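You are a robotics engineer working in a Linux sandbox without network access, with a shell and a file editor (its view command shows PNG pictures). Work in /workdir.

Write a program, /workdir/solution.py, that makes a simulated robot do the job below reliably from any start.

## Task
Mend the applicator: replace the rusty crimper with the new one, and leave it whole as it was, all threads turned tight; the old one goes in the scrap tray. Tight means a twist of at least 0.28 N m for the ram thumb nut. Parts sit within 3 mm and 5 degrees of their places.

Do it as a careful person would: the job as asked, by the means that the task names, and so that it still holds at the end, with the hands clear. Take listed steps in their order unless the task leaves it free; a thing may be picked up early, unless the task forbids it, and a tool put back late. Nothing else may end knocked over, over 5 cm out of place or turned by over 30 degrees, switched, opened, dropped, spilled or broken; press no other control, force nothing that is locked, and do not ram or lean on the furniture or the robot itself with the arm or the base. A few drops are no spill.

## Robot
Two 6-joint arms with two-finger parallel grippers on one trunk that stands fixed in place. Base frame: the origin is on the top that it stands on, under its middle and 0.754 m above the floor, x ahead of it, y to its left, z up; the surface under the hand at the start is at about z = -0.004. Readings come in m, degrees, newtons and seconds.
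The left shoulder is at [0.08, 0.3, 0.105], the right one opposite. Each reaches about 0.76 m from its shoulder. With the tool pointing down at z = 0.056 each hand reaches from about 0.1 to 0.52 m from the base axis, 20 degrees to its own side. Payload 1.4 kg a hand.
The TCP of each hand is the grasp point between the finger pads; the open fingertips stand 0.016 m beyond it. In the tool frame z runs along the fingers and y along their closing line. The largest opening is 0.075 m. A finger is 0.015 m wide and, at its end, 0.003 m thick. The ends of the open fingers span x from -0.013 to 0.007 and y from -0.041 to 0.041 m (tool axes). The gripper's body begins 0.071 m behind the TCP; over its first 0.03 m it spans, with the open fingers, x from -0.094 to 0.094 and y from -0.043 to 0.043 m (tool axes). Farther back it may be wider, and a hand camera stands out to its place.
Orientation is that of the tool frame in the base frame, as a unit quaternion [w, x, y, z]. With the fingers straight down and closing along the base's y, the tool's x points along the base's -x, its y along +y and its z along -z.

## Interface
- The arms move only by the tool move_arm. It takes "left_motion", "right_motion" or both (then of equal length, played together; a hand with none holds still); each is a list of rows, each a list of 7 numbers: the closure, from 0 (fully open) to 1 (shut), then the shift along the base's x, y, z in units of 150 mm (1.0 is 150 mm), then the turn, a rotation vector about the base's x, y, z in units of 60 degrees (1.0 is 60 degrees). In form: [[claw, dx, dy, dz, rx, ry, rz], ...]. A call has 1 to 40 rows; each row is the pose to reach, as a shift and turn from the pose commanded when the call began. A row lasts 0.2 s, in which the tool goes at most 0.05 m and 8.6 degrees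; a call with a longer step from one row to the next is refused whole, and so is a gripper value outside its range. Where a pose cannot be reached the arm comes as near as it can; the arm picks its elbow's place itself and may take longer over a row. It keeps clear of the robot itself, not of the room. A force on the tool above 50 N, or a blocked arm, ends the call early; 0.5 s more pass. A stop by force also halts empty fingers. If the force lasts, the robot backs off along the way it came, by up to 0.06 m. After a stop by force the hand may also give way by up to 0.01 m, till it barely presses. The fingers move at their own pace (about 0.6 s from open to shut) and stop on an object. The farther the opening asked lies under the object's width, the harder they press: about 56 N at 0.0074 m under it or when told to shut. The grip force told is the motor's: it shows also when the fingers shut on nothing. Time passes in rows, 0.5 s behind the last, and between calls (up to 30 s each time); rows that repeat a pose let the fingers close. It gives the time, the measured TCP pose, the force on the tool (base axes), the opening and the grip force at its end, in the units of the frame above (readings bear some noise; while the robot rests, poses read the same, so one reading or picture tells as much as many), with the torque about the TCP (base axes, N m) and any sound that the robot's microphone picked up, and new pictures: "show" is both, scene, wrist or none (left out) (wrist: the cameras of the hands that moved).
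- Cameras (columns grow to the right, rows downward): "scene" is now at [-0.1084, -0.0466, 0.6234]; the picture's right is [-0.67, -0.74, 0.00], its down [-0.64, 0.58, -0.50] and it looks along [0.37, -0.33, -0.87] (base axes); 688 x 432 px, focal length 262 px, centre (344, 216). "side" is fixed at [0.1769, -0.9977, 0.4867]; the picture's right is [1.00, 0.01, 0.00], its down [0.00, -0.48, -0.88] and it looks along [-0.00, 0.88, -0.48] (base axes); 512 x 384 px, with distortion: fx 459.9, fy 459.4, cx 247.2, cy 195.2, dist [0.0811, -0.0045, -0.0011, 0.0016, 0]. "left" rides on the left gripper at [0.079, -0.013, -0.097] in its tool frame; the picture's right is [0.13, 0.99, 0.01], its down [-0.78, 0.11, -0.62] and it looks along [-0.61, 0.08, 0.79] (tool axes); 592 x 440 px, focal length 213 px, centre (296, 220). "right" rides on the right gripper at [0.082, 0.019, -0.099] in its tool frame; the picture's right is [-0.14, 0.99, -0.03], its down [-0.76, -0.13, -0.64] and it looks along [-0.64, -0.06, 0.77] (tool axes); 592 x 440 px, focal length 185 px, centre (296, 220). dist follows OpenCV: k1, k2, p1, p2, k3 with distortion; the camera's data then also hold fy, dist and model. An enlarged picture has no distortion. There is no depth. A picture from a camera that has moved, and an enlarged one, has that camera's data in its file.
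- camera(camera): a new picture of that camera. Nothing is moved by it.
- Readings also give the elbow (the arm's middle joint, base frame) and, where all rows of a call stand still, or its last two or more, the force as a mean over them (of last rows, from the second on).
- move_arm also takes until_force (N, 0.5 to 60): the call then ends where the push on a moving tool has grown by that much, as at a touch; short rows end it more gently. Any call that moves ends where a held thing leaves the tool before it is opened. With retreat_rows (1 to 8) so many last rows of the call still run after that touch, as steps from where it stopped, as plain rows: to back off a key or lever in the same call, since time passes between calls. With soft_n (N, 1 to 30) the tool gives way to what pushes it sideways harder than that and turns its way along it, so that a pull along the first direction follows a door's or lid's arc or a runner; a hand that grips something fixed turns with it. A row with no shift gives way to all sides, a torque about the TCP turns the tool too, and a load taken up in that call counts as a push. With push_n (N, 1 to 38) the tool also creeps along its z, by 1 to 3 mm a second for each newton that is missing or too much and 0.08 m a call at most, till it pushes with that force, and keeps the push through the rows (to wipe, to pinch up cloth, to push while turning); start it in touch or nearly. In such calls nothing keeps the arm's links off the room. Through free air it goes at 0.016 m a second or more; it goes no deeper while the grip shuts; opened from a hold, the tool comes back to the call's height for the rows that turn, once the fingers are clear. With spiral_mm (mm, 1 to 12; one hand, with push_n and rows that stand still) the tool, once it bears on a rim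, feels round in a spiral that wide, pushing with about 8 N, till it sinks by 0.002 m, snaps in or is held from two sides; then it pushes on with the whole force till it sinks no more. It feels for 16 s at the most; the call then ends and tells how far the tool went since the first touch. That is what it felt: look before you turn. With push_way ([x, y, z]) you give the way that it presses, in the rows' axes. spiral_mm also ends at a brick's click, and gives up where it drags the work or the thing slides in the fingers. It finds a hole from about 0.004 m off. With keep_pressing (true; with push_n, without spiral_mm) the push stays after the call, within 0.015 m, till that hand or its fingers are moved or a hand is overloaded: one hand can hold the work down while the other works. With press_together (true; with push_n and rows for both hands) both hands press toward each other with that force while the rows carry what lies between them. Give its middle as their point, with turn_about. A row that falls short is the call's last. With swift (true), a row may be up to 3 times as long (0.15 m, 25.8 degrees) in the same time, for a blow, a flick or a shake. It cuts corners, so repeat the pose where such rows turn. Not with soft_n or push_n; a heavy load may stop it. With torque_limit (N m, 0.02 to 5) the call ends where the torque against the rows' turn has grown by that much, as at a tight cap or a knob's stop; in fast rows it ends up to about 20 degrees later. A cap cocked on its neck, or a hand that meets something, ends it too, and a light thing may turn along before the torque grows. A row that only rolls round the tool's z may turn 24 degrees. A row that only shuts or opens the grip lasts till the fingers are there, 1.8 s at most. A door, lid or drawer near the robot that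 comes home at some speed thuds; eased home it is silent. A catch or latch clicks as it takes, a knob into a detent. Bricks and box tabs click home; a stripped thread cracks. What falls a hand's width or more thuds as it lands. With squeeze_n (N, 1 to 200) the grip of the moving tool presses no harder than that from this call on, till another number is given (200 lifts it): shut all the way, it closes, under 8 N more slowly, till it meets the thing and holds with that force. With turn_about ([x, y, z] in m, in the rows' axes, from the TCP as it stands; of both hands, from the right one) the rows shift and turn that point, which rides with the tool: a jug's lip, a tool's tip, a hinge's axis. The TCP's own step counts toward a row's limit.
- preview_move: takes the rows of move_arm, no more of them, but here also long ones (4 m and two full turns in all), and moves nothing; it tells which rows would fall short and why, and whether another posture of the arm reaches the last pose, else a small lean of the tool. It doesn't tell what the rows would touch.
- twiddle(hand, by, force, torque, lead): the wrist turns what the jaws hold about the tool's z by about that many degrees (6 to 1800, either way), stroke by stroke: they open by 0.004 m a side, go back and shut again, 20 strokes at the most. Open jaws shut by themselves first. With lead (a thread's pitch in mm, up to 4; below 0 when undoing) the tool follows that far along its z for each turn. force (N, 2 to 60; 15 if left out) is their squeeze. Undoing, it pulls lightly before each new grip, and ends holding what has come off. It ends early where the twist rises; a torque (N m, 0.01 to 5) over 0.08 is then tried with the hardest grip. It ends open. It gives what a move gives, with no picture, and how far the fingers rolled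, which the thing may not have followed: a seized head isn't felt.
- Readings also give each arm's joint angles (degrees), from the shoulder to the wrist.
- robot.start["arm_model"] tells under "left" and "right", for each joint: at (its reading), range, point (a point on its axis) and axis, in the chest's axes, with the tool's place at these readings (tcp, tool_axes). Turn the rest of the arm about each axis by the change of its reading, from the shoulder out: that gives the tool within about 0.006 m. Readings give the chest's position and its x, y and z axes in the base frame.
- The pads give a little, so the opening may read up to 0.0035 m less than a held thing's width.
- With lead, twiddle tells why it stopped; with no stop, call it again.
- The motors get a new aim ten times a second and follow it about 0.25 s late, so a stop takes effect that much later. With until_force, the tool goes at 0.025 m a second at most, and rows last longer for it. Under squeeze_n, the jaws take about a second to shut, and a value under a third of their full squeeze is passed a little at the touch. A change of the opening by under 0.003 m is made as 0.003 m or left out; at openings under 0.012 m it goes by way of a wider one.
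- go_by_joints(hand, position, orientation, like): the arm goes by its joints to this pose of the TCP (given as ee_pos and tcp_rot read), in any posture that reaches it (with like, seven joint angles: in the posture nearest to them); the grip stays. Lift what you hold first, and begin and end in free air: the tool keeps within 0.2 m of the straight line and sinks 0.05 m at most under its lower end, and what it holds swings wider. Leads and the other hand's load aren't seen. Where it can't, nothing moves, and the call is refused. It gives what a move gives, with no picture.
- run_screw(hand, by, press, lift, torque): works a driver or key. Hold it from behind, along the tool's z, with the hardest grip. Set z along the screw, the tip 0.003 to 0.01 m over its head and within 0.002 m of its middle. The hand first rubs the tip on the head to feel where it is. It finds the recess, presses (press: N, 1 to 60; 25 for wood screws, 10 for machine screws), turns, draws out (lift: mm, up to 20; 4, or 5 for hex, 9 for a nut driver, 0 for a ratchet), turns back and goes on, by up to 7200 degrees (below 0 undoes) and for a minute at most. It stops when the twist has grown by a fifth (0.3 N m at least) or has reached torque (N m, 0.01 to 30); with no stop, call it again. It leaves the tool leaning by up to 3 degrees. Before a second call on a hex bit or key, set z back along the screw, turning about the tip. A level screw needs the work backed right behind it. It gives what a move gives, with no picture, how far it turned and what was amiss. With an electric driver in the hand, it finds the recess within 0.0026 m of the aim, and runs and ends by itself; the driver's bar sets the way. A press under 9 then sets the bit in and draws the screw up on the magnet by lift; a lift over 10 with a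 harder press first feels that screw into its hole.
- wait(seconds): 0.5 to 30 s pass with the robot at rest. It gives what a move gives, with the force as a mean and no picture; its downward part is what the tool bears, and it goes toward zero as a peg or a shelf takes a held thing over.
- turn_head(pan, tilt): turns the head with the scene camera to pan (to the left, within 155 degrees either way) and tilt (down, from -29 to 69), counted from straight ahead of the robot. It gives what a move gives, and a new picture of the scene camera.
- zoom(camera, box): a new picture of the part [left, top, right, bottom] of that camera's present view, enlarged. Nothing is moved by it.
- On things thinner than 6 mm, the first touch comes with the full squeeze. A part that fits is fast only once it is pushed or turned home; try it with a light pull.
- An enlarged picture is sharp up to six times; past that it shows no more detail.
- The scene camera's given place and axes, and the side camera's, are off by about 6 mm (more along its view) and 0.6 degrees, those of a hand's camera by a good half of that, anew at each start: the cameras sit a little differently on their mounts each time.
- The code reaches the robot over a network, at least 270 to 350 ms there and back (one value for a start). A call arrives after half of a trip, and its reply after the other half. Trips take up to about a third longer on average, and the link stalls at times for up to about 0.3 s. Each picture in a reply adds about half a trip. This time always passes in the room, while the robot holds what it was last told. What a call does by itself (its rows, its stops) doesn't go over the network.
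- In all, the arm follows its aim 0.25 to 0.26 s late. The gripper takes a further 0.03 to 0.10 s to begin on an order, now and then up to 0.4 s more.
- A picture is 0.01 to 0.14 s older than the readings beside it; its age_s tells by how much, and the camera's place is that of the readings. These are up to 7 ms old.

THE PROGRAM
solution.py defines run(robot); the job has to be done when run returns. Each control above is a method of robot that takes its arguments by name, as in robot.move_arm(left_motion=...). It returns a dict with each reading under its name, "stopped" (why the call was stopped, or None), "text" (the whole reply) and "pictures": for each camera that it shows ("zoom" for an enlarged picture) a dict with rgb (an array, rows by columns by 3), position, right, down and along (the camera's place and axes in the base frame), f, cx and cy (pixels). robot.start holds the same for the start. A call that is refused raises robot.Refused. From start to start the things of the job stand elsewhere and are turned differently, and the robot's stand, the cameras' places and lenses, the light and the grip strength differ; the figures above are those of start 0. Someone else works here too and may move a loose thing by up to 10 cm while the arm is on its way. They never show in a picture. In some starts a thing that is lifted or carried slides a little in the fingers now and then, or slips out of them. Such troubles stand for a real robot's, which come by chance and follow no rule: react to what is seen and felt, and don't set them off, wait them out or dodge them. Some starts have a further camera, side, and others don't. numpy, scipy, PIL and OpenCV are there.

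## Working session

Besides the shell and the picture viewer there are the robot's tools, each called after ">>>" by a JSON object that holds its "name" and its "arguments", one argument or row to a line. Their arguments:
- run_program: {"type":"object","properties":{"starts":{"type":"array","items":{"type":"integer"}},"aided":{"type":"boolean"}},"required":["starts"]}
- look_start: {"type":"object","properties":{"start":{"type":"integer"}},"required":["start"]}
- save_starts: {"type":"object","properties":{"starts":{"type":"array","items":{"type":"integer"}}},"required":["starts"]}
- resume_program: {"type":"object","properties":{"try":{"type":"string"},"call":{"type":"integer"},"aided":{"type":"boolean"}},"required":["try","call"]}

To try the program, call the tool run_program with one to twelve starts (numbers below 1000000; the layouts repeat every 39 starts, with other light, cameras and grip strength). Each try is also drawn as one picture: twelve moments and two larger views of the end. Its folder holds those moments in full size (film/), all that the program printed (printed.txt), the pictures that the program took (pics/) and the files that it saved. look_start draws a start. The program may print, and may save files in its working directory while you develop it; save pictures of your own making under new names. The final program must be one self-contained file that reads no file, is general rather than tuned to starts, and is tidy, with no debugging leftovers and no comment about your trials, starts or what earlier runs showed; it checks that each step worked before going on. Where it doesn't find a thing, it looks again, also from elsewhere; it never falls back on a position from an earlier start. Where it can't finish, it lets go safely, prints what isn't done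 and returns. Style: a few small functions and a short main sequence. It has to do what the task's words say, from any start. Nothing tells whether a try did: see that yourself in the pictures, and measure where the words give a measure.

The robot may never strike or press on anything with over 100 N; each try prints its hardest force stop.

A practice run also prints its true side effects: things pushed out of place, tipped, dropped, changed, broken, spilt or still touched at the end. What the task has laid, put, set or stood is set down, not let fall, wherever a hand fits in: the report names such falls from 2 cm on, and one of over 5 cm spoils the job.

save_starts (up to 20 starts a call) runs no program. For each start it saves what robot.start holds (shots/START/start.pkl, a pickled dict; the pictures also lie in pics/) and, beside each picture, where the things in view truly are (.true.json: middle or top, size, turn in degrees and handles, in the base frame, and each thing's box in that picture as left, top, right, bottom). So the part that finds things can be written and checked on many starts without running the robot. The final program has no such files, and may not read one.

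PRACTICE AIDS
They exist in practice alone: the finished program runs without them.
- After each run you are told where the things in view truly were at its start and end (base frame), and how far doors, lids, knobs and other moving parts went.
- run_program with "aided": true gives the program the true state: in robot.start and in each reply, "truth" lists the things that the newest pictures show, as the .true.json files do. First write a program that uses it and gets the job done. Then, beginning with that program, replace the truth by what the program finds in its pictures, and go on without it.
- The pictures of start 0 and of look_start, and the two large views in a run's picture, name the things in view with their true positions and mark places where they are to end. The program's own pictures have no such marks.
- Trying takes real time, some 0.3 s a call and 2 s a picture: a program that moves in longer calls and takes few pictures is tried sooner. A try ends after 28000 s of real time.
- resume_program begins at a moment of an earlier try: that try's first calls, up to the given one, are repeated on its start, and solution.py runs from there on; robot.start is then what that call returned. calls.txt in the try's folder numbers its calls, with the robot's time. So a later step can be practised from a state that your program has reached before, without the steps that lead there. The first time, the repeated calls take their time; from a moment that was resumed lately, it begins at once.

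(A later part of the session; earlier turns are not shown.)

```bash
cd /workdir; sed -n 1,480p dev/sol.py
```

```text
"""Mend the applicator: change its rusty crimper for the new one.

Lengths are in mm and angles in degrees; a pose is a 4 x 4 matrix. The hand's
camera finds everything by fitting the things' edges to its pictures.
"""
from collections import namedtuple
from contextlib import suppress
from itertools import islice, product

import cv2
import numpy as np
from numpy.linalg import inv, norm
from scipy.optimize import least_squares
from scipy.spatial import ConvexHull
from scipy.spatial.transform import Rotation


class Trouble(Exception):
    """A step did not work."""


# ---------------------------------------------------------------- poses

def pose(shift=(0, 0, 0), turn=(0, 0, 0)):
    T = np.eye(4)
    T[:3, :3] = cv2.Rodrigues(np.radians(np.array(turn, float)))[0]
    T[:3, 3] = shift
    return T


def level(place, yaw=0):
    return pose(place, (0, 0, yaw))


def step(x):
    return pose(x[:3], x[3:])


def as_step(T):
    return np.r_[T[:3, 3], Rotation.from_matrix(T[:3, :3]).as_rotvec(degrees=True)]


def difference(A, B):
    """Shift and turn, in base axes, that lead from pose B to pose A."""
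    return np.r_[A[:3, 3] - B[:3, 3], as_step(A @ inv(B))[3:]]


def moved(T, points):
    return np.asarray(points, float) @ T[:3, :3].T + T[:3, 3]


def raised(T, by):
    return pose((0, 0, by)) @ T


def heading(T):
    return np.degrees(np.arctan2(T[1, 0], T[0, 0]))


def tilt(T):
    return np.degrees(np.arccos(min(1, abs(T[2, 2]))))


def apart(A, B):
    return norm(A[:2, 3] - B[:2, 3])


def nearest(poses, T):
    return int(np.argmin([norm(difference(other, T)) for other in poses]))


def between(A, B, pace, turn):
    """Even steps from pose A to pose B."""
    way = difference(B, A)
    n = int(max(norm(way[:3]) / pace, norm(way[3:]) / turn)) + 1
    return [pose(A[:3, 3] + way[:3] * t, way[3:] * t) @ pose(-A[:3, 3]) @ A for t in np.arange(1, n + 1) / n]


def pointing_down(place, yaw):
    """The hand with its fingers down and its camera toward yaw."""
    return level(place, yaw) @ pose(turn=(180, 0, 0))


# ---------------------------------------------------------------- shapes
# An edge sample is a point, a tangent and a sign that tells whether the inner
# side is the brighter (1), the darker (-1) or either (0). Solids are convex.

Shape = namedtuple("Shape", "edges solids")
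SEAT, THICK, STUD_X, STUD_TOP, FINGERTIP = 30, 8, 25, 74.5, 14.7
NUT_HEIGHT, THREAD, PITCH, TRAY_FLOOR, TRAY_RIM = 15, 6, 1, 4, 27
NOTCH = 4    # the smallest step by which a nut is turned


def lines(corners, z=None, bright=0, gap=1.5, closed=True, most=99):
    corners = np.array([c if z is None else (*c, z) for c in corners], float)
    rows = []
    for a, b in zip(corners, np.roll(corners, -1, 0) if closed else corners[1:]):
        n = int(np.clip(norm(b - a) / gap, 1, most))
        rows += [[*(a + (b - a) * (i + .5) / n), *((b - a) / norm(b - a)), bright] for i in range(n)]
    return np.array(rows)


def ring(x, y, z, radius, bright=0, n=20):
    a = np.arange(n) * 2 * np.pi / n
    c, s, o = np.cos(a), np.sin(a), np.zeros(n)
    return np.c_[x + radius * c, y + radius * s, o + z, -s, c, o, o + bright]


def oblong(x0, x1, y0, y1):
    return [(x0, y0), (x1, y0), (x1, y1), (x0, y1)]


def prism(corners, z0, z1):
    return np.array([(c[0], c[1], z) for c in corners for z in (z0, z1)], float)


def sized(shape, scale):
    return Shape(shape.edges * ([scale] * 3 + [1] * 4), [s * scale for s in shape.solids])


def upset(shape, turn):
    """A shape turned so, and set on the table."""
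    T = pose(turn=turn) @ pose((0, 0, -shape.solids[0][:, 2].mean()))
    T = raised(T, -moved(T, np.vstack(shape.solids))[:, 2].min())
    points, tangents, signs = np.hsplit(shape.edges, [3, 6])
    return Shape(np.c_[moved(T, points), tangents @ T[:3, :3].T, signs], [moved(T, s) for s in shape.solids])


def plate_shape(width, nose, bore=3.5):
    """A flat part with two holes; nose is its outline's right half ahead of them."""
    half = [(-34, -width / 2)] + nose
    outline = half + [(x, -y) for x, y in half[::-1]]
    holes = [ring(x, 0, THICK, bore, n=24) for x in (-STUD_X, STUD_X)]
    return Shape(np.vstack([lines(outline, THICK, gap=1.1, most=18)] + holes), [prism(outline, 0, THICK)])


def wire_frame(plate):
    """A plate with the edges of all its sides."""
    across = [lines(pair, closed=False) for pair in plate.solids[0].reshape(-1, 2, 3)]
    return Shape(np.vstack([plate.edges, plate.edges * [1, 1, 0, 1, 1, 1, 1], *across]), plate.solids)


def finger_shape(gap):
    outline = [(-44, 1.9, -29.1), (-17.3, .1, 1), (-4.8, .1, 14.75), (5.85, .1, 14.6),
               (6.1, 2.8, 14.75), (6.45, 7.65, -12.95), (6.65, 26.7, -58.9)]
    knuckle = [(6.5, 0, -13), (6.5, 7.7, -13), (-30, 0, -13), (-30, 7.7, -13)]
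    solids = [np.vstack([knuckle, prism(oblong(-5, 6, 0, 2.8), 14, 14.7)]),
              np.vstack([knuckle, prism(oblong(-72, 6.7, 0, 27), -75, -59)])]
    edges = lines(outline, bright=1, gap=1, closed=False) + [0, gap / 2, 0, 0, 0, 0, 0]
    return Shape(np.vstack([edges, edges * [1, -1, 1, 1, -1, 1, -1]]),
                 [(s + [0, gap / 2, 0]) * [1, side, 1] for s in solids for side in (1, -1)])


BODY = Shape(
    np.vstack([lines([(-112, y), (82, y)], 9, gap=4, closed=False) for y in (-45, 45)]
              + [lines([(x, -37), (x, 37)], 9, gap=4, closed=False) for x in (-120, 90)]
              + [ring(x, y, 13.95, 2.05, -1) for x in (-108, 78) for y in (-34, 34)]
              + [ring(-58, y, 25.05, 1.6, -1) for y in (-21.5, 21.5)]
              + [lines(oblong(-12.05, 32.05, -38.5, -25.4), 10.1, 1),
                 lines(oblong(-77, -65, -14.1, 14.1), 38.3, gap=2.5)]),
    [prism(oblong(-120, 90, -45, 45), 0, 9), prism(oblong(-85, 48, -14, 14), 9, 26),
     prism(oblong(-70, -46, -29, 29), 9, 22), prism(oblong(-77, -65, -14, 14), 9, 38.3),
     prism(oblong(-116, -78, -17, 17), 9, 42)])
NUT = Shape(np.vstack([ring(0, 0, NUT_HEIGHT, 12.2, n=48), ring(0, 0, NUT_HEIGHT, 3.1, n=32)]),
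            [prism(ring(0, 0, 0, 12.5, n=12), 5, NUT_HEIGHT), prism(ring(0, 0, 0, 6.7, n=12), 0, 5)])
NUT_BELOW = Shape(np.vstack([ring(0, 0, 5, 12.2, n=40), ring(0, 0, 0, 6.55, n=40), ring(0, 0, 0, 3.35)]), NUT.solids)
NUT_KNURL = [lines(prism([tooth], 5, NUT_HEIGHT), gap=2, closed=False) for tooth in ring(0, 0, 0, 12.4, n=16)]
NUT_RIMS = [ring(0, 0, z, r, n=n) for z, r, n in
            ((NUT_HEIGHT, 12.2, 48), (NUT_HEIGHT, 3.1, 10), (5, 12.2, 40), (0, 6.55, 40), (0, 3.35, 10))]
NUT_BESIDE = Shape(np.vstack(NUT_RIMS + NUT_KNURL), NUT.solids)
STACK = Shape(np.zeros((0, 7)), [prism(oblong(-34, 68, -12, 12), SEAT, 54), prism(oblong(-37, 37, -13, 13), SEAT, 78)])
STUDS = Shape(np.zeros((0, 7)), [prism(ring(x, 0, 0, 2.5, n=8), SEAT, STUD_TOP) for x in (-STUD_X, STUD_X)])
CRIMPER = plate_shape(20, [(52, -10), (68, -7), (68, -3.8), (64, -2.5), (56.3, -1.8)])
SPACER = plate_shape(22, [(34, -11)])
PUNCH = plate_shape(24, [(46, -12), (62, -7.1), (62, -5.8), (58, -4.3), (49.8, -3.3)])
CLAMP = plate_shape(26, [(34, -13)])
TRAY = prism(oblong(-75, 75, -45, 45), 0, TRAY_RIM - TRAY_FLOOR)


# ---------------------------------------------------------------- vision

Match = namedtuple("Match", "pose support info")


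def hidden(points, eye, solids, margin):
    """Which points cannot be seen from eye for the solids, grown by margin."""
    out = np.zeros(len(points), bool)
    for solid in solids:
        planes = ConvexHull(solid).equations
        far = planes[:, :3] @ eye + planes[:, 3] - margin
        near = points @ planes[:, :3].T + planes[:, 3] - margin
        cross = near / (near - far + 1e-12)
        enter = np.where(near > 0, np.where(far < 0, cross, 2), 0).max(1)
        out |= enter < np.where((near <= 0) & (far > 0), cross, 1).min(1)
    return out


def camera_pose(data):
    T = pose(1000 * np.array(data["position"]))
    T[:3, :3] = Rotation.from_matrix(np.c_[data["right"], data["down"], data["along"]]).as_matrix()
    return T


def edge_maps(image):
    """How clear an edge there is at each pixel, for eight directions across it."""
    gx, gy = (cv2.Sobel(image, -1, *d, scale=.25) for d in ((1, 0), (0, 1)))
    maps = []
    for a in np.arange(8) * np.pi / 8:
        c, s = float(np.cos(a)), float(np.sin(a))
        across = norm(gx * c + gy * s, axis=2) - 1.5 * norm(gy * c - gx * s, axis=2)
        clear = np.clip((across / (image.mean(2) + 40) - .03) / .12, 0, 1)
        maps.append(cv2.GaussianBlur(cv2.dilate(clear, np.ones((3, 3))), (0, 0), 1))
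    return maps


class Picture:
    """A picture, the camera's true pose, and the solids that ride in front of it."""

    def __init__(self, data, camera, screens):
        self.image = cv2.GaussianBlur(data["rgb"].astype("f4"), (0, 0), .8)
        self.f, self.centre = data["f"], np.array([data["cx"], data["cy"]]) - .5
        self.size = np.array(self.image.shape[1::-1])
        self.told, self.camera, self.screens = camera_pose(data), camera, screens

    def pixels(self, points):
        local = (points - self.camera[:3, 3]) @ self.camera[:3, :3]
        return local[..., :2] / np.maximum(local[..., 2:], 1) * self.f + self.centre

    def colours(self, uv):
        return cv2.remap(self.image, uv.astype("f4"), None, cv2.INTER_LINEAR, borderMode=cv2.BORDER_REPLICATE)

    def shows(self, points, others=()):
        uv = self.pixels(points)
        inside = np.all((uv > 4) & (uv < self.size - 5), 1)
        return inside & ~hidden(points, self.camera[:3, 3], [*self.screens, *others], 1.5)

    def from_above(self, frame, grid):
        """The picture laid onto a frame's x-y plane (rows along y), and where that is valid."""
        uv = self.pixels(moved(frame, np.stack(np.broadcast_arrays(grid[None], grid[:, None], 0), -1)))
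        clear = np.ones(self.image.shape[:2], "u1")
        for solid in self.screens:
            cv2.fillConvexPoly(clear, cv2.convexHull(self.pixels(solid).astype("i4")), 0)
        clear = cv2.erode(clear, np.ones((9, 9)), borderValue=0)
        return self.colours(uv), cv2.remap(clear, uv.astype("f4"), None, cv2.INTER_NEAREST) > 0

    def steps(self, uv, normal, bright, reach):
        """Where, and how clearly, the colour steps along each normal."""
        offsets = np.arange(-reach - 2, reach + 3.)
        line = uv[:, None] + offsets[:, None] * normal[:, None]
        side = (normal[:, ::-1] * [1, -1])[:, None]
        colour = sum(self.colours(line + k * side) for k in (-1, 0, 1)) / 3
        slope = colour[:, 2:] - colour[:, :-2]
        size = norm(slope, axis=2)
        a, b, c = size[:, :-2], size[:, 1:-1], size[:, 2:]
        peak = (b > a) & (b >= c) & (slope[:, 1:-1].sum(2) * bright[:, None] >= 0)
        where = offsets[2:-2] + np.clip((c - a) / np.maximum(4 * b - 2 * a - 2 * c, 1e-6), -.5, .5)
        return where, peak * np.clip((b / (colour[:, 2:-2].mean(2) + 40) - .04) / .2, 0, 1)

    def facing(self, shape, at):
        """The edges that a shape does not hide itself."""
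        return shape.edges[~hidden(shape.edges[:, :3], (inv(at) @ self.camera)[:3, 3], shape.solids, -.3)]

    def fit(self, shape, guess, spread, reach=3, others=(), share=0):
        """Draw a shape onto the edges within reach of it; spread is the guess's uncertainty.

        The support is the part of its edges in view that were met; at least this share counts as in view.
        """
        edges = self.facing(shape, guess)
        points = moved(guess, edges[:, :3])
        edges = edges[self.shows(points, others)]
        if len(edges) < .2 * len(shape.edges):
            return Match(guess, 0, None)

        def trace(x, ahead=0):
            return self.pixels(moved(guess @ step(x), edges[:, :3] + ahead * edges[:, 3:6]))

        x, rows, prior = np.zeros(6), np.arange(len(edges)), np.diag(1 / np.square(spread))
        widest = max(4, reach * self.f / norm(points.mean(0) - self.camera[:3, 3]))
        for span in np.geomspace(widest, 3, 4).round():
            uv = trace(x)
            normal = (trace(x, .1) - uv)[:, ::-1] * [1, -1]
            normal /= norm(normal, axis=1, keepdims=True) + 1e-9
            where, strength = self.steps(uv, normal, edges[:, 6], span)
            J = np.array([((trace(x + .01 * e) - uv) * normal).sum(1) / .01 for e in np.eye(6)]).T
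            start = x
            for width in span * np.array([.6, .5, .4, .3, .25, .25]):
                miss = where - (J @ (x - start))[:, None]
                weight = strength / (1 + (miss / width) ** 2) ** 2 / 2
                best = weight.argmax(1)
                miss, weight = miss[rows, best], weight[rows, best]
                info = J.T @ (J * weight[:, None])
                x = x + np.linalg.solve(info + prior, J.T @ (weight * miss) - prior @ x)
        met = (abs(miss) < 1.2) & (weight > .02)
        return Match(guess @ step(x), met.sum() / max(len(met), share * len(shape.edges)), info)

    def candidates(self, shape, poses, radius, cell, count):
        """Of these poses, shifted sideways by up to radius, those at which a shape meets the most edges."""
        eye, top = self.camera[:3, 3], np.median(moved(poses[0], shape.edges[:, :3])[:, 2])
        frame = pose((*poses[0][:2, 3], top))
        n, rim = int(radius / cell), int((norm(shape.edges[:, :3], axis=1).max() + 10) / cell)
        image, valid = self.from_above(frame, cell * np.arange(-n - rim, n + rim + 1))
        if not valid[rim:-rim, rim:-rim].any():
            return []
        maps = [m * valid for m in edge_maps(image)]
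        votes = np.zeros((len(poses), 2 * n + 1, 2 * n + 1), "f4")
        for at, tally in zip(poses, votes):
            edges = self.facing(shape, at)[::2]
            rays = [moved(at, edges[:, :3] + ahead * edges[:, 3:6]) - eye for ahead in (0, .1)]
            a, b = [(eye + ray * (top - eye[2]) / ray[:, 2:] - frame[:3, 3])[:, :2] for ray in rays]
            ways = (np.arctan2(*(b - a).T[::-1]) * 8 / np.pi + 4).round().astype(int) % 8
            for (u, v), way in zip(np.clip((a / cell).round().astype(int) + rim, 0, 2 * rim), ways):
                tally += maps[way][v:v + 2 * n + 1, u:u + 2 * n + 1]
            tally /= max(len(edges), len(shape.edges) / 4)
        best, found = votes.max(0), []
        while len(found) < count and best.max() > .25:
            v, u = np.unravel_index(best.argmax(), best.shape)
            found.append(pose(((u - n) * cell, (v - n) * cell, 0)) @ poses[votes[:, v, u].argmax()])
            cv2.circle(best, (int(u), int(v)), 6, 0, -1)
        return found


def best_of(matches):
    return max(matches, key=lambda m: m.support, default=Match(None, 0, None))


# ---------------------------------------------------------------- the arm

class Arm:
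    """One arm, moved and read in true poses: its readings corrected by a model of their errors."""
    JOINTS = [0, 1, 3, 4, 5, 6]
    STICK = np.array([.4, .6, .75, .45, .35, .5])    # how far friction lets each joint lag
    SWING = 270    # the reach within which no tall things stand

    def __init__(self, robot, side):
        self.robot, self.side, self.reply = robot, side, robot.start
        model, chest = robot.start["arm_model"][side], 1000 * np.array(robot.start["chest position"])
        self.home, self.limits, axes, points = (
            np.array(model[key], float)[self.JOINTS] for key in ("at", "range", "axis", "point"))
        self.axes, self.points = axes / norm(axes, axis=1, keepdims=True), 1000 * points + chest
        self.tool = pose(1000 * np.array(model["tcp"]) + chest)
        self.tool[:3, :3] = Rotation.from_matrix(np.transpose(model["tool_axes"])).as_matrix()
        self.foot = self.points[0] * [1, 1, 0]
        self.set_errors(np.zeros(16))
        self.aim, self.opening, self.load = self.told, 75, []
        self.lens = robot.camera(camera=side)["pictures"][side]
        self.told_mount = self.mount = inv(self.told) @ camera_pose(self.lens)

    def read(self, name):
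        return np.array(self.reply[f"{self.side}_{name}"])

    @property
    def joints(self):
        return self.read("joint angles")[self.JOINTS]

    @property
    def gap(self):
        return 1000 * self.read("finger_gap")

    @property
    def told(self):
        turn = Rotation.from_quat(np.roll(self.read("tcp_rot"), -1)).as_rotvec(degrees=True)
        return pose(1000 * self.read("ee_pos"), turn)

    @property
    def hand(self):
        return self.corrected(self.told, self.joints)

    def forward(self, joints):
        """The tool's pose at these joint angles, and its motion per degree of each."""
        T, axes, points = np.eye(4), [], []
        for axis, point, angle in zip(self.axes, self.points, joints - self.home):
            axes.append(T[:3, :3] @ axis)
            points.append(moved(T, point))
            turn = pose(point, axis * angle)
            turn[:3, 3] -= turn[:3, :3] @ point
            T = T @ turn
        T = T @ self.tool
        return T, np.c_[np.radians(np.cross(axes, T[:3, 3] - np.array(points))), axes].T

    def set_errors(self, x):
        """The joints' zeros, the hand's seat, the foot's tilt, and how shoulder and elbow sag with the lever."""
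        self.offsets, self.flange = x[:6], step(x[6:12])
        self.stand = pose(self.foot, (*x[12:14], 0)) @ pose(-self.foot)
        self.sag = np.r_[0, x[14:16] + [.25, .45], 0, 0, 0] / 250

    def corrected(self, told, joints):
        plain, J = self.forward(joints)
        true, _ = self.forward(joints + self.offsets - self.sag * np.degrees(J[2]))
        return self.stand @ true @ inv(plain) @ told @ self.flange

    def solve(self, hand):
        """The joint readings at which the hand truly has this pose, and their room to the limits."""
        wrist = moved(hand, moved(inv(self.tool), self.points[5])) - self.foot
        bearing = np.degrees(np.arctan2(wrist[1], wrist[0]))
        roll = (heading(hand) - bearing) % 360 - 180
        joints = np.array([bearing * np.sign(self.axes[0, 2]), 10, 80, 85, 90, roll * np.sign(self.axes[5, 2])])
        for _ in range(25):
            told, J = self.forward(joints)
            miss = difference(hand, self.corrected(told, joints))
            if norm(miss) < .02:
                return joints, min((joints - self.limits[:, 0]).min(), (self.limits[:, 1] - joints).min())
            joints = joints + np.clip(np.linalg.lstsq(J, miss, rcond=None)[0], -20, 20)
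        return joints, -90

    def aim_for(self, hand):
        """The pose that the motors read when the hand truly has this one."""
        return self.forward(self.solve(hand)[0])[0]

    def rows(self, aims, opening):
        rows, before = [], np.zeros(3)
        for aim in aims:
            shift, turn = np.split(difference(aim, self.aim), 2)
            before = min(turn, turn * (1 - 360 / max(norm(turn), 1e-9)), key=lambda r: norm(r - before))
            rows.append(np.r_[1 - opening / 75, shift / 150, before / 60].tolist())
        return {f"{self.side}_motion": rows}

    def follow(self, ways, pace=30, turn=8, **options):
        """Go through these aims; tells whether it got to the end."""
        aims = [aim for a, b in zip([self.aim] + ways, ways) for aim in between(a, b, pace, turn)]
        for first in range(0, len(aims), 40):
            batch = aims[first:first + 40]
            self.reply = self.robot.move_arm(**self.rows(batch, self.opening), **options)
            self.aim = batch[-1]
            short = "out of reach" in self.reply["text"] and norm(difference(self.told, self.aim)) > 4
            if short or self.reply["stopped"]:
                self.aim = self.told
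                return False
        return True

    def route(self, hand, floor=lambda at: 0):
        """Aims that lead to a pose by the joints: no lower than the floor, and swinging round at short reach."""
        start, end = corners = [self.joints, np.clip(self.solve(hand)[0], *(self.limits + [2, -2]).T)]
        (near, inner), (far, outer) = sorted((self.polar(self.forward(j)[0])[1], list(j)) for j in corners)
        if far > max(near, self.SWING) + 10:
            share = min(1, (far - self.SWING) / (far - near))
            corners.insert(1, outer + np.subtract(inner, outer) * [0, 1, 1, 1, 1, 0] * share)
        ways = [self.forward(joints)[0] for a, b in zip(corners, corners[1:])
                for joints in np.linspace(a, b, int(abs(b - a) @ [1, .7, .7, 0, 1, 1] / 15) + 3)]
        goal = ways[-1].copy()
        sag = goal[2, 3] - self.corrected(goal, end)[2, 3]
        for way, z in zip(ways, np.linspace(self.told[2, 3], goal[2, 3], len(ways))):
            way[2, 3] = max(z, floor(way) + sag)
        return ways + [goal]

    def reaches(self, hands, opening):
        """Whether the hand, so far open, can go through these poses."""
        if min(self.solve(hand)[1] for hand in hands) < 2:
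            return False
        aims = self.route(hands[0]) + [self.aim_for(hand) for hand in hands[1:]]
        return "every row is in reach" in self.robot.preview_move(**self.rows(aims[-40:], opening))["text"]

    def slide(self, hand, pace=8):
        """Go straight to a pose, each joint led by as much as it will lag."""
        start, end = self.solve(self.hand)[0], self.solve(hand)[0]
        lead = self.STICK * np.tanh(8 * (end - start) / max(1, abs(end - start).max()))
        return self.follow([self.forward(joints + lead)[0] for joints in (start, end)], pace)

    def settle(self, hand, within=.8):
        """Come to rest at a pose: a dying wiggle frees the joints from their friction."""
        joints, trim = self.solve(hand)[0], np.eye(4)
        wiggle = [self.forward(joints + self.STICK * [1, 1, -1, 1, 1, 1] * size)[0]
                  for size in [*(2.6 * (-.87) ** np.arange(12)), 0]]
        for _ in range(4):
            aims = [aim @ trim for aim in wiggle]
            arrived = self.follow(between(self.aim, aims[-1], 10, 6) + aims, 45)
            miss = difference(self.hand, hand)
            trim = trim @ step(as_step(inv(self.told) @ wiggle[-1]) * (1 if norm(miss) > 1.5 else .4))
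            if not arrived or norm(self.read("force")) > 15 or norm(miss * [1, 1, .8, .4, .4, .4]) < within:
                break
        if norm(miss[:3]) > 3:
            raise Trouble("the hand did not get to its place")
        if arrived:
            self.aim = self.aim @ inv(trim)

    def grip(self, opening):
        self.opening = float(opening)
        self.follow([self.aim] * 2)

    def look(self, solids=None, margin=10, box=None):
        """A picture of the hand's camera, enlarged to just show these solids."""
```

```bash
cd /workdir; sed -n 480,930p dev/sol.py
```

```text
        """A picture of the hand's camera, enlarged to just show these solids."""
        whole = Picture(self.lens, self.hand @ self.mount, [])
        if solids is not None:
            uv = np.clip(whole.pixels(np.vstack(solids)), 0, whole.size)
            least = max(.25, whole.f / 3.2 / norm(np.vstack(solids).mean(0) - whole.camera[:3, 3]))
            half = whole.size / 2 * np.clip(((np.ptp(uv, axis=0) + 2 * margin) / whole.size).max(), least, .95)
            middle = np.clip((uv.min(0) + uv.max(0)) / 2, half, whole.size - half)
            box = np.r_[middle - half, middle + half] / np.tile(whole.size, 2)
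        if box is None:
            data = self.robot.camera(camera=self.side)["pictures"][self.side]
        else:
            box = [int(v) for v in box * np.tile(whole.size, 2)]
            data = self.robot.zoom(camera=self.side, box=box)["pictures"]["zoom"]
        hand = self.corrected(camera_pose(data) @ inv(self.told_mount), self.joints)
        return Picture(data, hand @ self.mount, [moved(hand, s) for s in finger_shape(self.gap).solids + self.load])

    def polar(self, T):
        """Bearing and distance of a pose from the arm's foot."""
        x, y, _ = T[:3, 3] - self.foot
        return np.degrees(np.arctan2(y, x)), np.hypot(x, y)

    def lookout(self, bearing, distance, height=150, lean=0):
        """A pose from which the camera looks outward over the bench."""
        return level(self.foot, bearing) @ pose((distance, 0, height), (0, -lean, 0)) @ pointing_down((0, 0, 0), 180)


# ---------------------------------------------------------------- calibration

def measure_mount(arm):
    """Find how the camera truly sits on the hand, from the fingers at two openings."""
    seen = []
    for opening in (22, 75):
        arm.grip(opening)
        fingers = finger_shape(opening)
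        picture = arm.look([moved(arm.hand, fingers.edges[fingers.edges[:, 2] > -35, :3])])
        picture.camera, picture.screens = arm.told_mount, []
        guesses = [pose((x, y, 0)) for x in (-4, 0, 4) for y in (-4, 0, 4)]
        match = best_of(picture.fit(fingers, g, [4, 4, 4, .3, .3, .3], 4) for g in guesses)
        if match.support < .6:
            return False
        seen.append(match)
    info = sum(m.info for m in seen) + np.diag(1 / np.square([4, 4, 4, .25, .25, .25]))
    error = np.linalg.solve(info, sum(m.info @ as_step(m.pose) for m in seen))
    arm.mount = inv(step(error)) @ arm.told_mount
    return True


def spot_body(picture, scale, around, radius, yaws):
    """The applicator in a picture whose camera may be some degrees off."""
    body, stack = sized(BODY, scale), sized(STACK, scale)

    def fit(guess, reach):
        return picture.fit(body, guess, [20, 20, 20, 4, 4, 4], reach, [moved(guess, s) for s in stack.solids])

    guesses = picture.candidates(body, [level(around, yaw) for yaw in yaws], radius, 2.5, 8)
    rough = [fit(guess, reach) for guess in guesses for reach in (6, 14)]
    return best_of(fit(m.pose, 4) for m in rough)


def adjust(arm, views):
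    """Fit the arm's errors and the applicator's pose and size to all views of it."""
    first = views[0][0] @ arm.mount @ views[0][2]
    spread = np.r_[.3, .7, .7, 3, 3, 3, [.7] * 3, [.2] * 3, 1.5, 1.5, .3, .3, 50, 50, 20, 10, .06]

    def apply(x):
        arm.set_errors(x[:16])
        return level(first[:3, 3] * [1, 1, 0] + x[16:19], heading(first) + x[19]), 1 + x[20]

    def misses(x):
        body, scale = apply(x)
        rows = []
        for told, joints, seen in views:
            seen = pose(seen[:3, 3] * (scale - 1)) @ seen
            found = arm.corrected(told, joints) @ arm.mount @ seen
            rows.append(as_step(inv(body) @ found) / [.5, .4, .4, .2, .2, .2])
        return np.r_[np.ravel(rows), x / spread]

    return apply(least_squares(misses, 0 * spread, x_scale=spread, loss="soft_l1", f_scale=2).x)


def find_applicator(arms):
    """The arm that has the applicator before it, and a first view of that."""
    for bearing, distance in ((0, 170), (30, 190), (-30, 190), (0, 240), (0, 130)):
        for arm in arms:
            arm.set_errors(np.zeros(16))
            arm.follow(arm.route(arm.lookout(bearing, distance)))
            picture = arm.look()
            match = best_of(spot_body(picture, 1, arm.foot + [220, 0, z], 230, range(0, 360, 4))
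                            for z in range(-30, 31, 15))
            if match.support > .82:
                return arm, picture, match
    raise Trouble("the applicator was not found")


def calibrate(arm, picture, match):
    """Look at the applicator from all round; gives the corrected arm, and the applicator's pose and size."""
    def view(scale):
        seen = inv(picture.camera) @ match.pose
        seen[:3, 3] /= scale
        return picture.told @ inv(arm.told_mount), arm.joints, seen

    views = [view(1)]
    body, scale = adjust(arm, views)
    mounted = False
    for out, aside, height, roll in ((0, 0, 150, 0), (0, 0, 120, 50), (0, 0, 115, 95), (-20, -90, 125, 70),
                                     (45, 0, 140, 0), (-45, 0, 115, 0), (0, 0, 145, -50), (0, 0, 115, -95),
                                     (-20, 100, 125, -70)):
        bearing, distance = arm.polar(body)
        place = (max(distance + out, 125), aside, body[2, 3] + height)
        arm.follow(arm.route(level(arm.foot, bearing) @ pointing_down(place, 180 + roll)))
        mounted = mounted or measure_mount(arm)
        picture = arm.look([moved(body, s * scale) for s in BODY.solids], 25 if len(views) < 4 else 10)
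        match = spot_body(picture, scale, body[:3, 3], 40, heading(body) + np.arange(-9, 10, 3))
        if match.support > .75:
            views.append(view(scale))
            body, scale = adjust(arm, views)
    if len(views) < 6 or not mounted:
        raise Trouble("the applicator could not be measured")
    return arm, *adjust(arm, views[1:])


# ---------------------------------------------------------------- the parts

Sighting = namedtuple("Sighting", "pose support face")
UPRIGHT, ON_SIDE, UPSIDE_DOWN, ASLANT = range(4)


class Part:
    """A part of the applicator: its looks, its place in it, and where and on which face it was last seen."""

    def __init__(self, name, shape, scale, home, hues=None):
        self.name, self.hues, self.is_nut = name, hues, shape is NUT
        if self.is_nut:
            faces = [shape, upset(NUT_BESIDE, (0, 90, 0)), upset(NUT_BELOW, (0, 180, 0)), upset(NUT_BESIDE, (0, 36, 0))]
            self.yaws = [[0], range(0, 360, 15)] * 2
        else:
            faces = [shape, upset(wire_frame(shape), (90, 0, 0))]
            self.yaws = [range(-90, 90 if shape is SPACER or shape is CLAMP else 270, 5)] * 2
        self.shapes = [sized(face, scale) for face in faces]
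        self.home, self.pose, self.face = pose(np.multiply(home, scale)), None, 0
        self.mounted, self.lost = True, False
        self.misses = 0    # how often in a row it could not be grasped
        self.free_turns = 0    # how far a nut is known to run before it meets its seat
        self.reach, self.width, _ = self.shape.solids[0].max(0) * [1, 2, 1]

    @property
    def shape(self):
        return self.shapes[self.face]

    def solids(self, at=None):
        return [moved(self.pose if at is None else at, s) for s in self.shape.solids]

    def holds(self):
        """Upright poses of the hand that holds the part by its middle, in the part's frame."""
        if self.is_nut:
            yaws = (180, 0) if self.face in (ON_SIDE, ASLANT) else (180, 0, 270, 225, 315)
            return [pointing_down((0, 0, 6 - self.face + FINGERTIP), yaw) @ pose((3, 0, 0)) for yaw in yaws]
        return [pointing_down((0, 0, 1.5 + FINGERTIP), yaw) for yaw in (180, 0) if not self.face]

    def awkward_holds(self, bearing):
        """Holds off the middle, askew, or leaning along the bearing from the arm; the plainest first."""
        across = inv(self.pose)[:3, :3] @ level((0, 0, 0), bearing)[:3, 1]
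        ways = product([0] if self.is_nut else (0, 25, -22, 45), (0, 8, -15, 15, -30), (0, 20, -20, 45, -45))
        holds = [pose((x, 0, abs(lean) / 20), across * lean) @ level((0, 0, 0), skew) @ hold
                 for x, lean, skew in sorted(ways, key=lambda way: np.abs(way) @ [.4, 2, .7])
                 if abs(skew) / 2 - 33 < x < self.reach - 8 - abs(skew) / 2 for hold in self.holds()]
        return [hold for hold in holds if abs(hold[2, 1]) < .15]

    def squared(self, hold):
        """What a hold becomes as the pads turn a plate square to themselves."""
        turn = 0 if self.is_nut else 90 - (heading(hold) + 90) % 180
        return level(hold[:3, 3], turn) @ pose(-hold[:3, 3]) @ hold

    def opening(self, hold):
        """How wide the fingers open to go round the part."""
        return self.width + 14 + (0 if self.is_nut else 35 * abs(hold[0, 1]))

    def has_colour(self, picture, corners):
        """Whether the part's colour shows between these corners, glare and reflections aside."""
        spots = lines((corners + corners.mean(0)) / 2, gap=3)[:, :3]
        hue, saturation, _ = cv2.cvtColor(picture.colours(picture.pixels(spots)[None]), cv2.COLOR_RGB2HSV)[0].T
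        if self.hues is None:
            return np.mean(saturation < .35) > .25
        return np.mean(saturation > .3) > .2 and self.hues[0] < np.median(hue[saturation > .3]) < self.hues[1]


def is_red(image):
    hue, saturation, _ = cv2.split(cv2.cvtColor(image, cv2.COLOR_RGB2HSV))
    return (abs(hue - 180) > 165) & (saturation > .52)


def spot_tray(picture, z):
    """The pose of the red tray's floor, if all of the tray is in the picture."""
    frame, grid = pose((*picture.camera[:2, 3], z + TRAY_RIM)), np.arange(-450, 450, 2.)
    image, valid = picture.from_above(frame, grid)
    red = (valid & is_red(image)).astype("u1")
    red = cv2.morphologyEx(cv2.medianBlur(red, 3), cv2.MORPH_CLOSE, np.ones((25, 25)))
    for outline in cv2.findContours(red, cv2.RETR_EXTERNAL, cv2.CHAIN_APPROX_SIMPLE)[0]:
        middle, (a, b), angle = cv2.minAreaRect(grid[outline].astype("f4"))
        if 125 < max(a, b) < 200 and 72 < min(a, b) < 130:
            return frame @ level((*middle, TRAY_FLOOR - TRAY_RIM), angle + 90 * (b > a))
    return None


def inside(mask):
    """How far each cell of a 2 mm grid lies inside a mask."""
    return 2 * cv2.distanceTransform(mask.astype("u1"), cv2.DIST_L2, 5)


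def bare_table(picture, frame, grid):
    """Where a picture shows nothing but the table, on a grid in a frame's plane, and where it is valid."""
    image, valid = picture.from_above(frame, grid)
    smooth = valid & (np.max(edge_maps(image), axis=0) < .35)
    tint = cv2.blur(image / (image.sum(2, keepdims=True) + 1), (3, 3))
    near = np.hypot(*np.meshgrid(grid, grid)) < 330
    return smooth & (norm(tint - np.median(tint[smooth & near], axis=0), axis=2) < .04), valid


# ---------------------------------------------------------------- the bench

class Bench:
    """What the arm knows of the bench, and how it finds, takes and sets down parts there."""
    # How uncertain a part's pose is, along and about its axes.
    LEVEL, LEANING, IN_HAND = [8, 8, 8, .3, .3, 8], [8, 8, 8, 15, 15, 8], [3, .7, .7, .7, 1.5, 1.5]
    GRID = np.arange(-600, 600, 2.)    # of the table, about the arm's foot

    def __init__(self, arm, body, scale):
        self.arm, self.body, self.scale = arm, body, scale
        self.nuts = [Part("thumb nut", NUT, scale, (x, 0, SEAT + 4 * THICK)) for x in (STUD_X, -STUD_X)]
        self.plates = [Part("clamp plate", CLAMP, scale, (0, 0, SEAT + 3 * THICK)),
                       Part("outer punch", PUNCH, scale, (0, 0, SEAT + 2 * THICK)),
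                       Part("blue spacer", SPACER, scale, (0, 0, SEAT + THICK), (190, 250))]
        self.rusty = Part("rusty crimper", CRIMPER, scale, (0, 0, SEAT), (5, 32))
        self.new = Part("new crimper", CRIMPER, scale, (0, 0, SEAT), (32, 70))
        self.parts = [*self.nuts, *self.plates, self.rusty, self.new]
        for part in self.parts:
            part.pose = body @ part.home
        self.new.pose, self.new.mounted, self.new.lost = body @ pose((180, 0, 0)), False, True
        self.held, self.hold, self.tray = None, None, body @ pose((-230, 0, 0))
        self.beyond = body @ pose((0, -80 * np.sign(moved(inv(body), arm.foot)[1]), 0))
        self.bare, self.room, self.table, self.off_table = np.zeros((4, len(self.GRID), len(self.GRID)), "u1")

    def fixed(self, shape):
        return [moved(self.body, s * self.scale) for s in shape.solids]

    def over_studs(self, part, by):
        """How far above its seat a part is when it clears the studs by so much."""
        return STUD_TOP * self.scale + by - part.home[2, 3]

    def floor(self, at):
        """The height at which the hand and its load pass over everything."""
        distance = apart(at, self.body) - (self.held.reach if self.held else 40)
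        return self.body[2, 3] + 32 + self.scale * np.interp(distance, [55, 120], [80, 42])

    def travel(self, hand):
        """Go to a pose over everything; slowly near the arm's own foot."""
        arm = self.arm
        arm.follow(arm.route(hand, self.floor), 25 if min(arm.polar(arm.hand)[1], arm.polar(hand)[1]) > 150 else 10)
        self.check_load()
        if "force" in (arm.reply["stopped"] or ""):
            raise Trouble("the hand met something on its way")

    def close_ups(self, at):
        """Poses from which the camera looks down on a place, from its right and from its left."""
        bearing, distance = self.arm.polar(at)
        hand = self.arm.lookout(bearing, np.clip(distance, 160, 290), self.body[2, 3] + 130)
        return [hand @ level((0, 0, 0), roll) for roll in (90, -90)]

    def lookouts(self, near):
        """Poses from which all within reach is seen, those for the surroundings of near first."""
        poses = [self.arm.lookout(bearing, 190) for bearing in (-90, -45, 0, 45, 90)] + self.close_ups(self.beyond)
        poses += [self.arm.lookout(bearing, 260, 210, 15) for bearing in (-80, -50, -17, 17, 50, 80)]
        return sorted(poses, key=lambda hand: apart(hand @ pose((0, 0, hand[2, 3])), near))

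    def survey(self, near):
        """Pictures of the bench, from one place after another."""
        for hand in self.lookouts(near):
            self.look_from(hand)
            yield from (self.arm.look(box=np.array([left, 0, left + .6, .6])) for left in (.2, 0, .4))

    def look_from(self, hand):
        if norm(difference(self.arm.hand, hand)) > 25:
            self.travel(hand)
        if not self.held and self.arm.opening < 75:
            self.arm.grip(75)
        self.map_table()

    def over_base(self, at):
        x, y, _ = (inv(self.body) @ at)[:3, 3] / self.scale
        return abs(x + 15) < 105 and abs(y) < 45

    def height(self, at):
        """How far a pose is above the table, or above the applicator's base."""
        return at[2, 3] - self.body[2, 3] - (9 * self.scale if self.over_base(at) else 1)

    def others(self, part):
        return [other for other in self.parts if other is not part and not other.lost]

    def cells(self, points):
        return np.clip((points - self.arm.foot)[..., :2] - self.GRID[0], 0, np.ptp(self.GRID)).astype("i4") // 2

    def map_table(self):
        """Note for each cell of the grid how far the table is bare all round it, and how far it is off the table."""
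        bare, valid = bare_table(self.arm.look(), pose((*self.arm.foot[:2], self.body[2, 3])), self.GRID)
        self.bare[valid] = bare[valid]
        for solid in self.fixed(BODY) + [s for part in self.others(None) for s in part.solids()]:
            cv2.fillConvexPoly(self.bare, cv2.convexHull(self.cells(solid)), 0)
        self.room = inside(self.bare)
        self.table |= self.room > 10
        for solid in (self.fixed(BODY)[0], moved(self.tray, TRAY)):
            cv2.fillConvexPoly(self.table, cv2.convexHull(self.cells(solid)), 1)
        grown = inside(self.table == 0) < 50    # shrunk back, this takes in the small things on the table
        self.off_table = inside(inside(grown) < 50)

    def is_vacant(self, part, at):
        """Whether a part can be there: not in a bin or a drawing, in the applicator or in another part's place."""
        inner, (u, v) = moved(at, [(0, 0, 10)]), self.cells(at[:3, 3])
        on_bench = self.off_table[v, u] < 15 + part.reach / 4
        alike = [p for p in self.others(part) if p.mounted or (p.hues, p.is_nut) == (part.hues, part.is_nut)]
        taken = any(apart(at, p.pose) < 12 and at[2, 3] < p.pose[2, 3] + 4 for p in alike)
        return on_bench and not taken and not hidden(inner, inner[0] + [0, 0, 1], self.fixed(BODY), 0)[0]

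    def spot(self, part, picture, around, radius, cell):
        """The best sighting of a part within a radius, whichever way it lies."""
        def fit(guesses, spread, reaches=(2, 4), doubt=0):
            matches = [picture.fit(shape, g, spread, n * cell, screens, .45) for g, n in product(guesses, reaches)]
            best = best_of(m for m in matches if self.is_vacant(part, m.pose))
            return Sighting(best.pose, best.support - doubt, face)

        def grounded(at):
            ray = moved(at, shape.solids[0].mean(0)) - picture.camera[:3, 3]
            at = pose(ray * -self.height(at) / ray[2]) @ at
            turns = (-30, 0, 30) if face == ASLANT else (0, 180)
            nudges = product((-2, 0, 2), (-5, -2.5, 0, 2.5, 5), turns) if len(yaws) > 1 else [(0, 0, 0)]
            spread = [8, 8, .3, .3, 5 if face == ASLANT else .3, 8]
            return fit([at @ level((x, y, 0), yaw) for x, y, yaw in nudges], spread, [1.5])

        def leaning(at):
            tips = [(0, 0), (-35, 0), (35, 0), (0, -20), (0, 20)]
            guesses = [at @ pose((0, y + roll / 8, 0), (roll, pitch, 0)) for roll, pitch in tips for y in (-4, 0, 4)]
            return fit(guesses, self.LEANING, doubt=.1)

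        stack = [s for p in self.others(part) if p.mounted for s in p.solids()]
        screens, sightings = self.fixed(BODY)[1:] + self.fixed(STUDS) + stack, []
        for face, (shape, yaws) in enumerate(zip(part.shapes, part.yaws)):
            layers = [[level(around + [0, 0, z], heading(part.pose) + yaw) for yaw in yaws] for z in (-5, 5)]
            guesses = [guess for poses in layers for guess in picture.candidates(shape, poses, radius, cell, 3)]
            seen = fit([g for g in guesses if part.has_colour(picture, moved(g, shape.solids[0]))], self.LEVEL)
            if face == part.face and tilt(part.pose) > 5 and norm(around - part.pose[:3, 3]) < 1:
                sightings.append(leaning(part.pose))
            if seen.support < .35:
                continue
            if face == ON_SIDE or part.is_nut and (self.height(seen.pose) < 4 or not self.over_base(seen.pose)):
                sightings.append(grounded(seen.pose))
                if self.height(seen.pose) < 9 and seen.pose[2, 3] > self.body[2, 3]:
                    sightings.append(seen._replace(support=seen.support - .1))
            else:
                sightings += [seen, leaning(seen.pose)]
        return best_of(sightings)

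    def sight(self, part, trust=.17):
        """Look closely whether a part is there, and how it lies; trust adds to the support of the expected."""
        seen = self.spot(part, self.arm.look(part.solids(), 25), part.pose[:3, 3], 40, 1.2)
        expected = seen.support > 0 and seen.face == part.face and norm(difference(seen.pose, part.pose)) < 7
        part.lost = seen.support + trust * expected < (.6 if part.is_nut else .65)
        if not part.lost:
            part.pose, part.face = seen.pose, seen.face
        return not part.lost

    def confirm(self, part, seen):
        """Whether close looks from two places agree with a sighting."""
        part.pose, part.face = seen.pose, seen.face
        if not self.sight(part, 0):
            return False
        first = part.pose
        hands = self.close_ups(first) + self.lookouts(first)
        for hand in [hand for hand in hands if norm(difference(hand, self.arm.hand)) > 60][:3]:
            self.look_from(hand)
            if self.sight(part, 0) and apart(part.pose, first) < (7 if part.is_nut else 10):
                return True
        part.lost = True
        return False

    def find(self, part):
        """Search the table and the top of the applicator for a part."""
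        places = [(x, y, 6) for x in range(-420, 421, 140) for y in range(-280, 281, 140)]
        places = moved(self.body, places + [(0, 0, z) for z in (30, 50, 70)])
        places = places[norm(places - self.arm.foot, axis=1) < 560]
        for picture in self.survey(part.pose):
            sightings = sorted((self.spot(part, picture, at, 72, 1.8) for at in places), key=lambda s: -s.support)
            if any(seen.support > .5 and self.confirm(part, seen) for seen in sightings[:3]):
                seat = self.body @ part.home
                if apart(part.pose, seat) < 5 and part.pose[2, 3] < seat[2, 3] + self.over_studs(part, -4):
                    part.pose, part.face, part.mounted = seat, UPRIGHT, True
                for other in self.others(part):    # it may have knocked them aside
                    if not other.mounted and apart(other.pose, part.pose) < 70:
                        self.sight(other)
                return
        raise Trouble(f"the {part.name} was not found")

    def find_tray(self):
        for picture in self.survey(self.tray):
            tray = spot_tray(picture, self.body[2, 3])
            if tray is not None:
                self.tray = tray
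                return self.map_table()
        raise Trouble("the scrap tray was not found")

    def open_places(self, near, back=0, ahead=0, yaws=(lambda bearing: 0,)):
        """Poses on the bare table with room for the fingers so far behind and ahead; the nearest first."""
        spots = [level((*self.arm.foot[:2], self.body[2, 3]), bearing) @ pose((distance, 0, 0))
                 for bearing in range(-100, 101, 2) for distance in range(175, 340, 10)]
        spots.sort(key=lambda spot: apart(spot, near))
        spine = [(x, 0, 0) for x in np.linspace(-back, ahead, 12)]
        bearing, distance = self.arm.polar(self.body)
        for hand in [self.arm.lookout(bearing, distance + 75)] + self.lookouts(near):
            self.look_from(hand)
            for yaw in yaws:
                places = np.array([level(spot[:3, 3], yaw(heading(spot))) for spot in spots])
                u, v = self.cells(np.array([moved(place, spine) for place in places])).T
                places = places[self.room[v, u].min(0) > 32]
                yield from (places[i] for i in (0, 4, 8, 14, 22, 35, 60, 100) if i < len(places))
        raise Trouble("no free place was found")

    def free_place(self, part, hold=None):
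        """A place beyond the applicator to lay a part, if need be by this hold, and to take it from to its seat."""
        hold = self.hold if self.held else hold
        holds = part.holds()[:1] if part.is_nut else self.holds_for(part, self.body @ part.home)
        yaws = [lambda _, by=by: heading(self.body) + by for by in (0, 180, 90, 270)]
        for place in self.open_places(self.beyond, *((0, 0) if part.is_nut else (14, part.reach - 20)), yaws):
            if any(self.can_handle(part, place, other) for other in holds) and (
                    hold is None or self.can_handle(part, place, hold)):
                return place

    def overhangs(self, point):
        """Whether a point is so far beyond the table's back that it would meet the leaflet leaning there."""
        (u, v), (ahead, _, height) = self.cells(point), point - self.body[:3, 3]
        return ahead > 70 and self.off_table[v, u] > 16 + height / 2

    def gets_to(self, part, hand, opening):
        """Whether the hand gets to a pose at a part from above, with some room, and keeps clear of all else."""
        solids = self.fixed(BODY) + self.fixed(STUDS) + [s for p in self.others(part) for s in p.solids()]
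        tops = np.vstack([lines(solid[1::2], gap=4)[:, :3] for solid in solids + [moved(self.tray, TRAY)]])
        fingers = [moved(raised(hand, 5), s) for s in finger_shape(opening).solids]
        below, above = (raised(hand, z)[:3, 3] for z in (-1e4, 1e4))
        if hidden(tops, below, fingers, 3).any() or hidden(np.vstack(fingers) - [0, 0, 2.5], above, solids, 0).any():
            return False
        widest = [(x, 0, -71) for x in (-94, 94)] + [(0, side * (opening / 2 + 4), FINGERTIP) for side in (-1, 1)]
        if any(self.overhangs(point) for point in moved(hand, widest)):
            return False
        inward = pose((self.arm.foot - hand[:3, 3]) * [5, 5, 0] / self.arm.polar(hand)[1])
```

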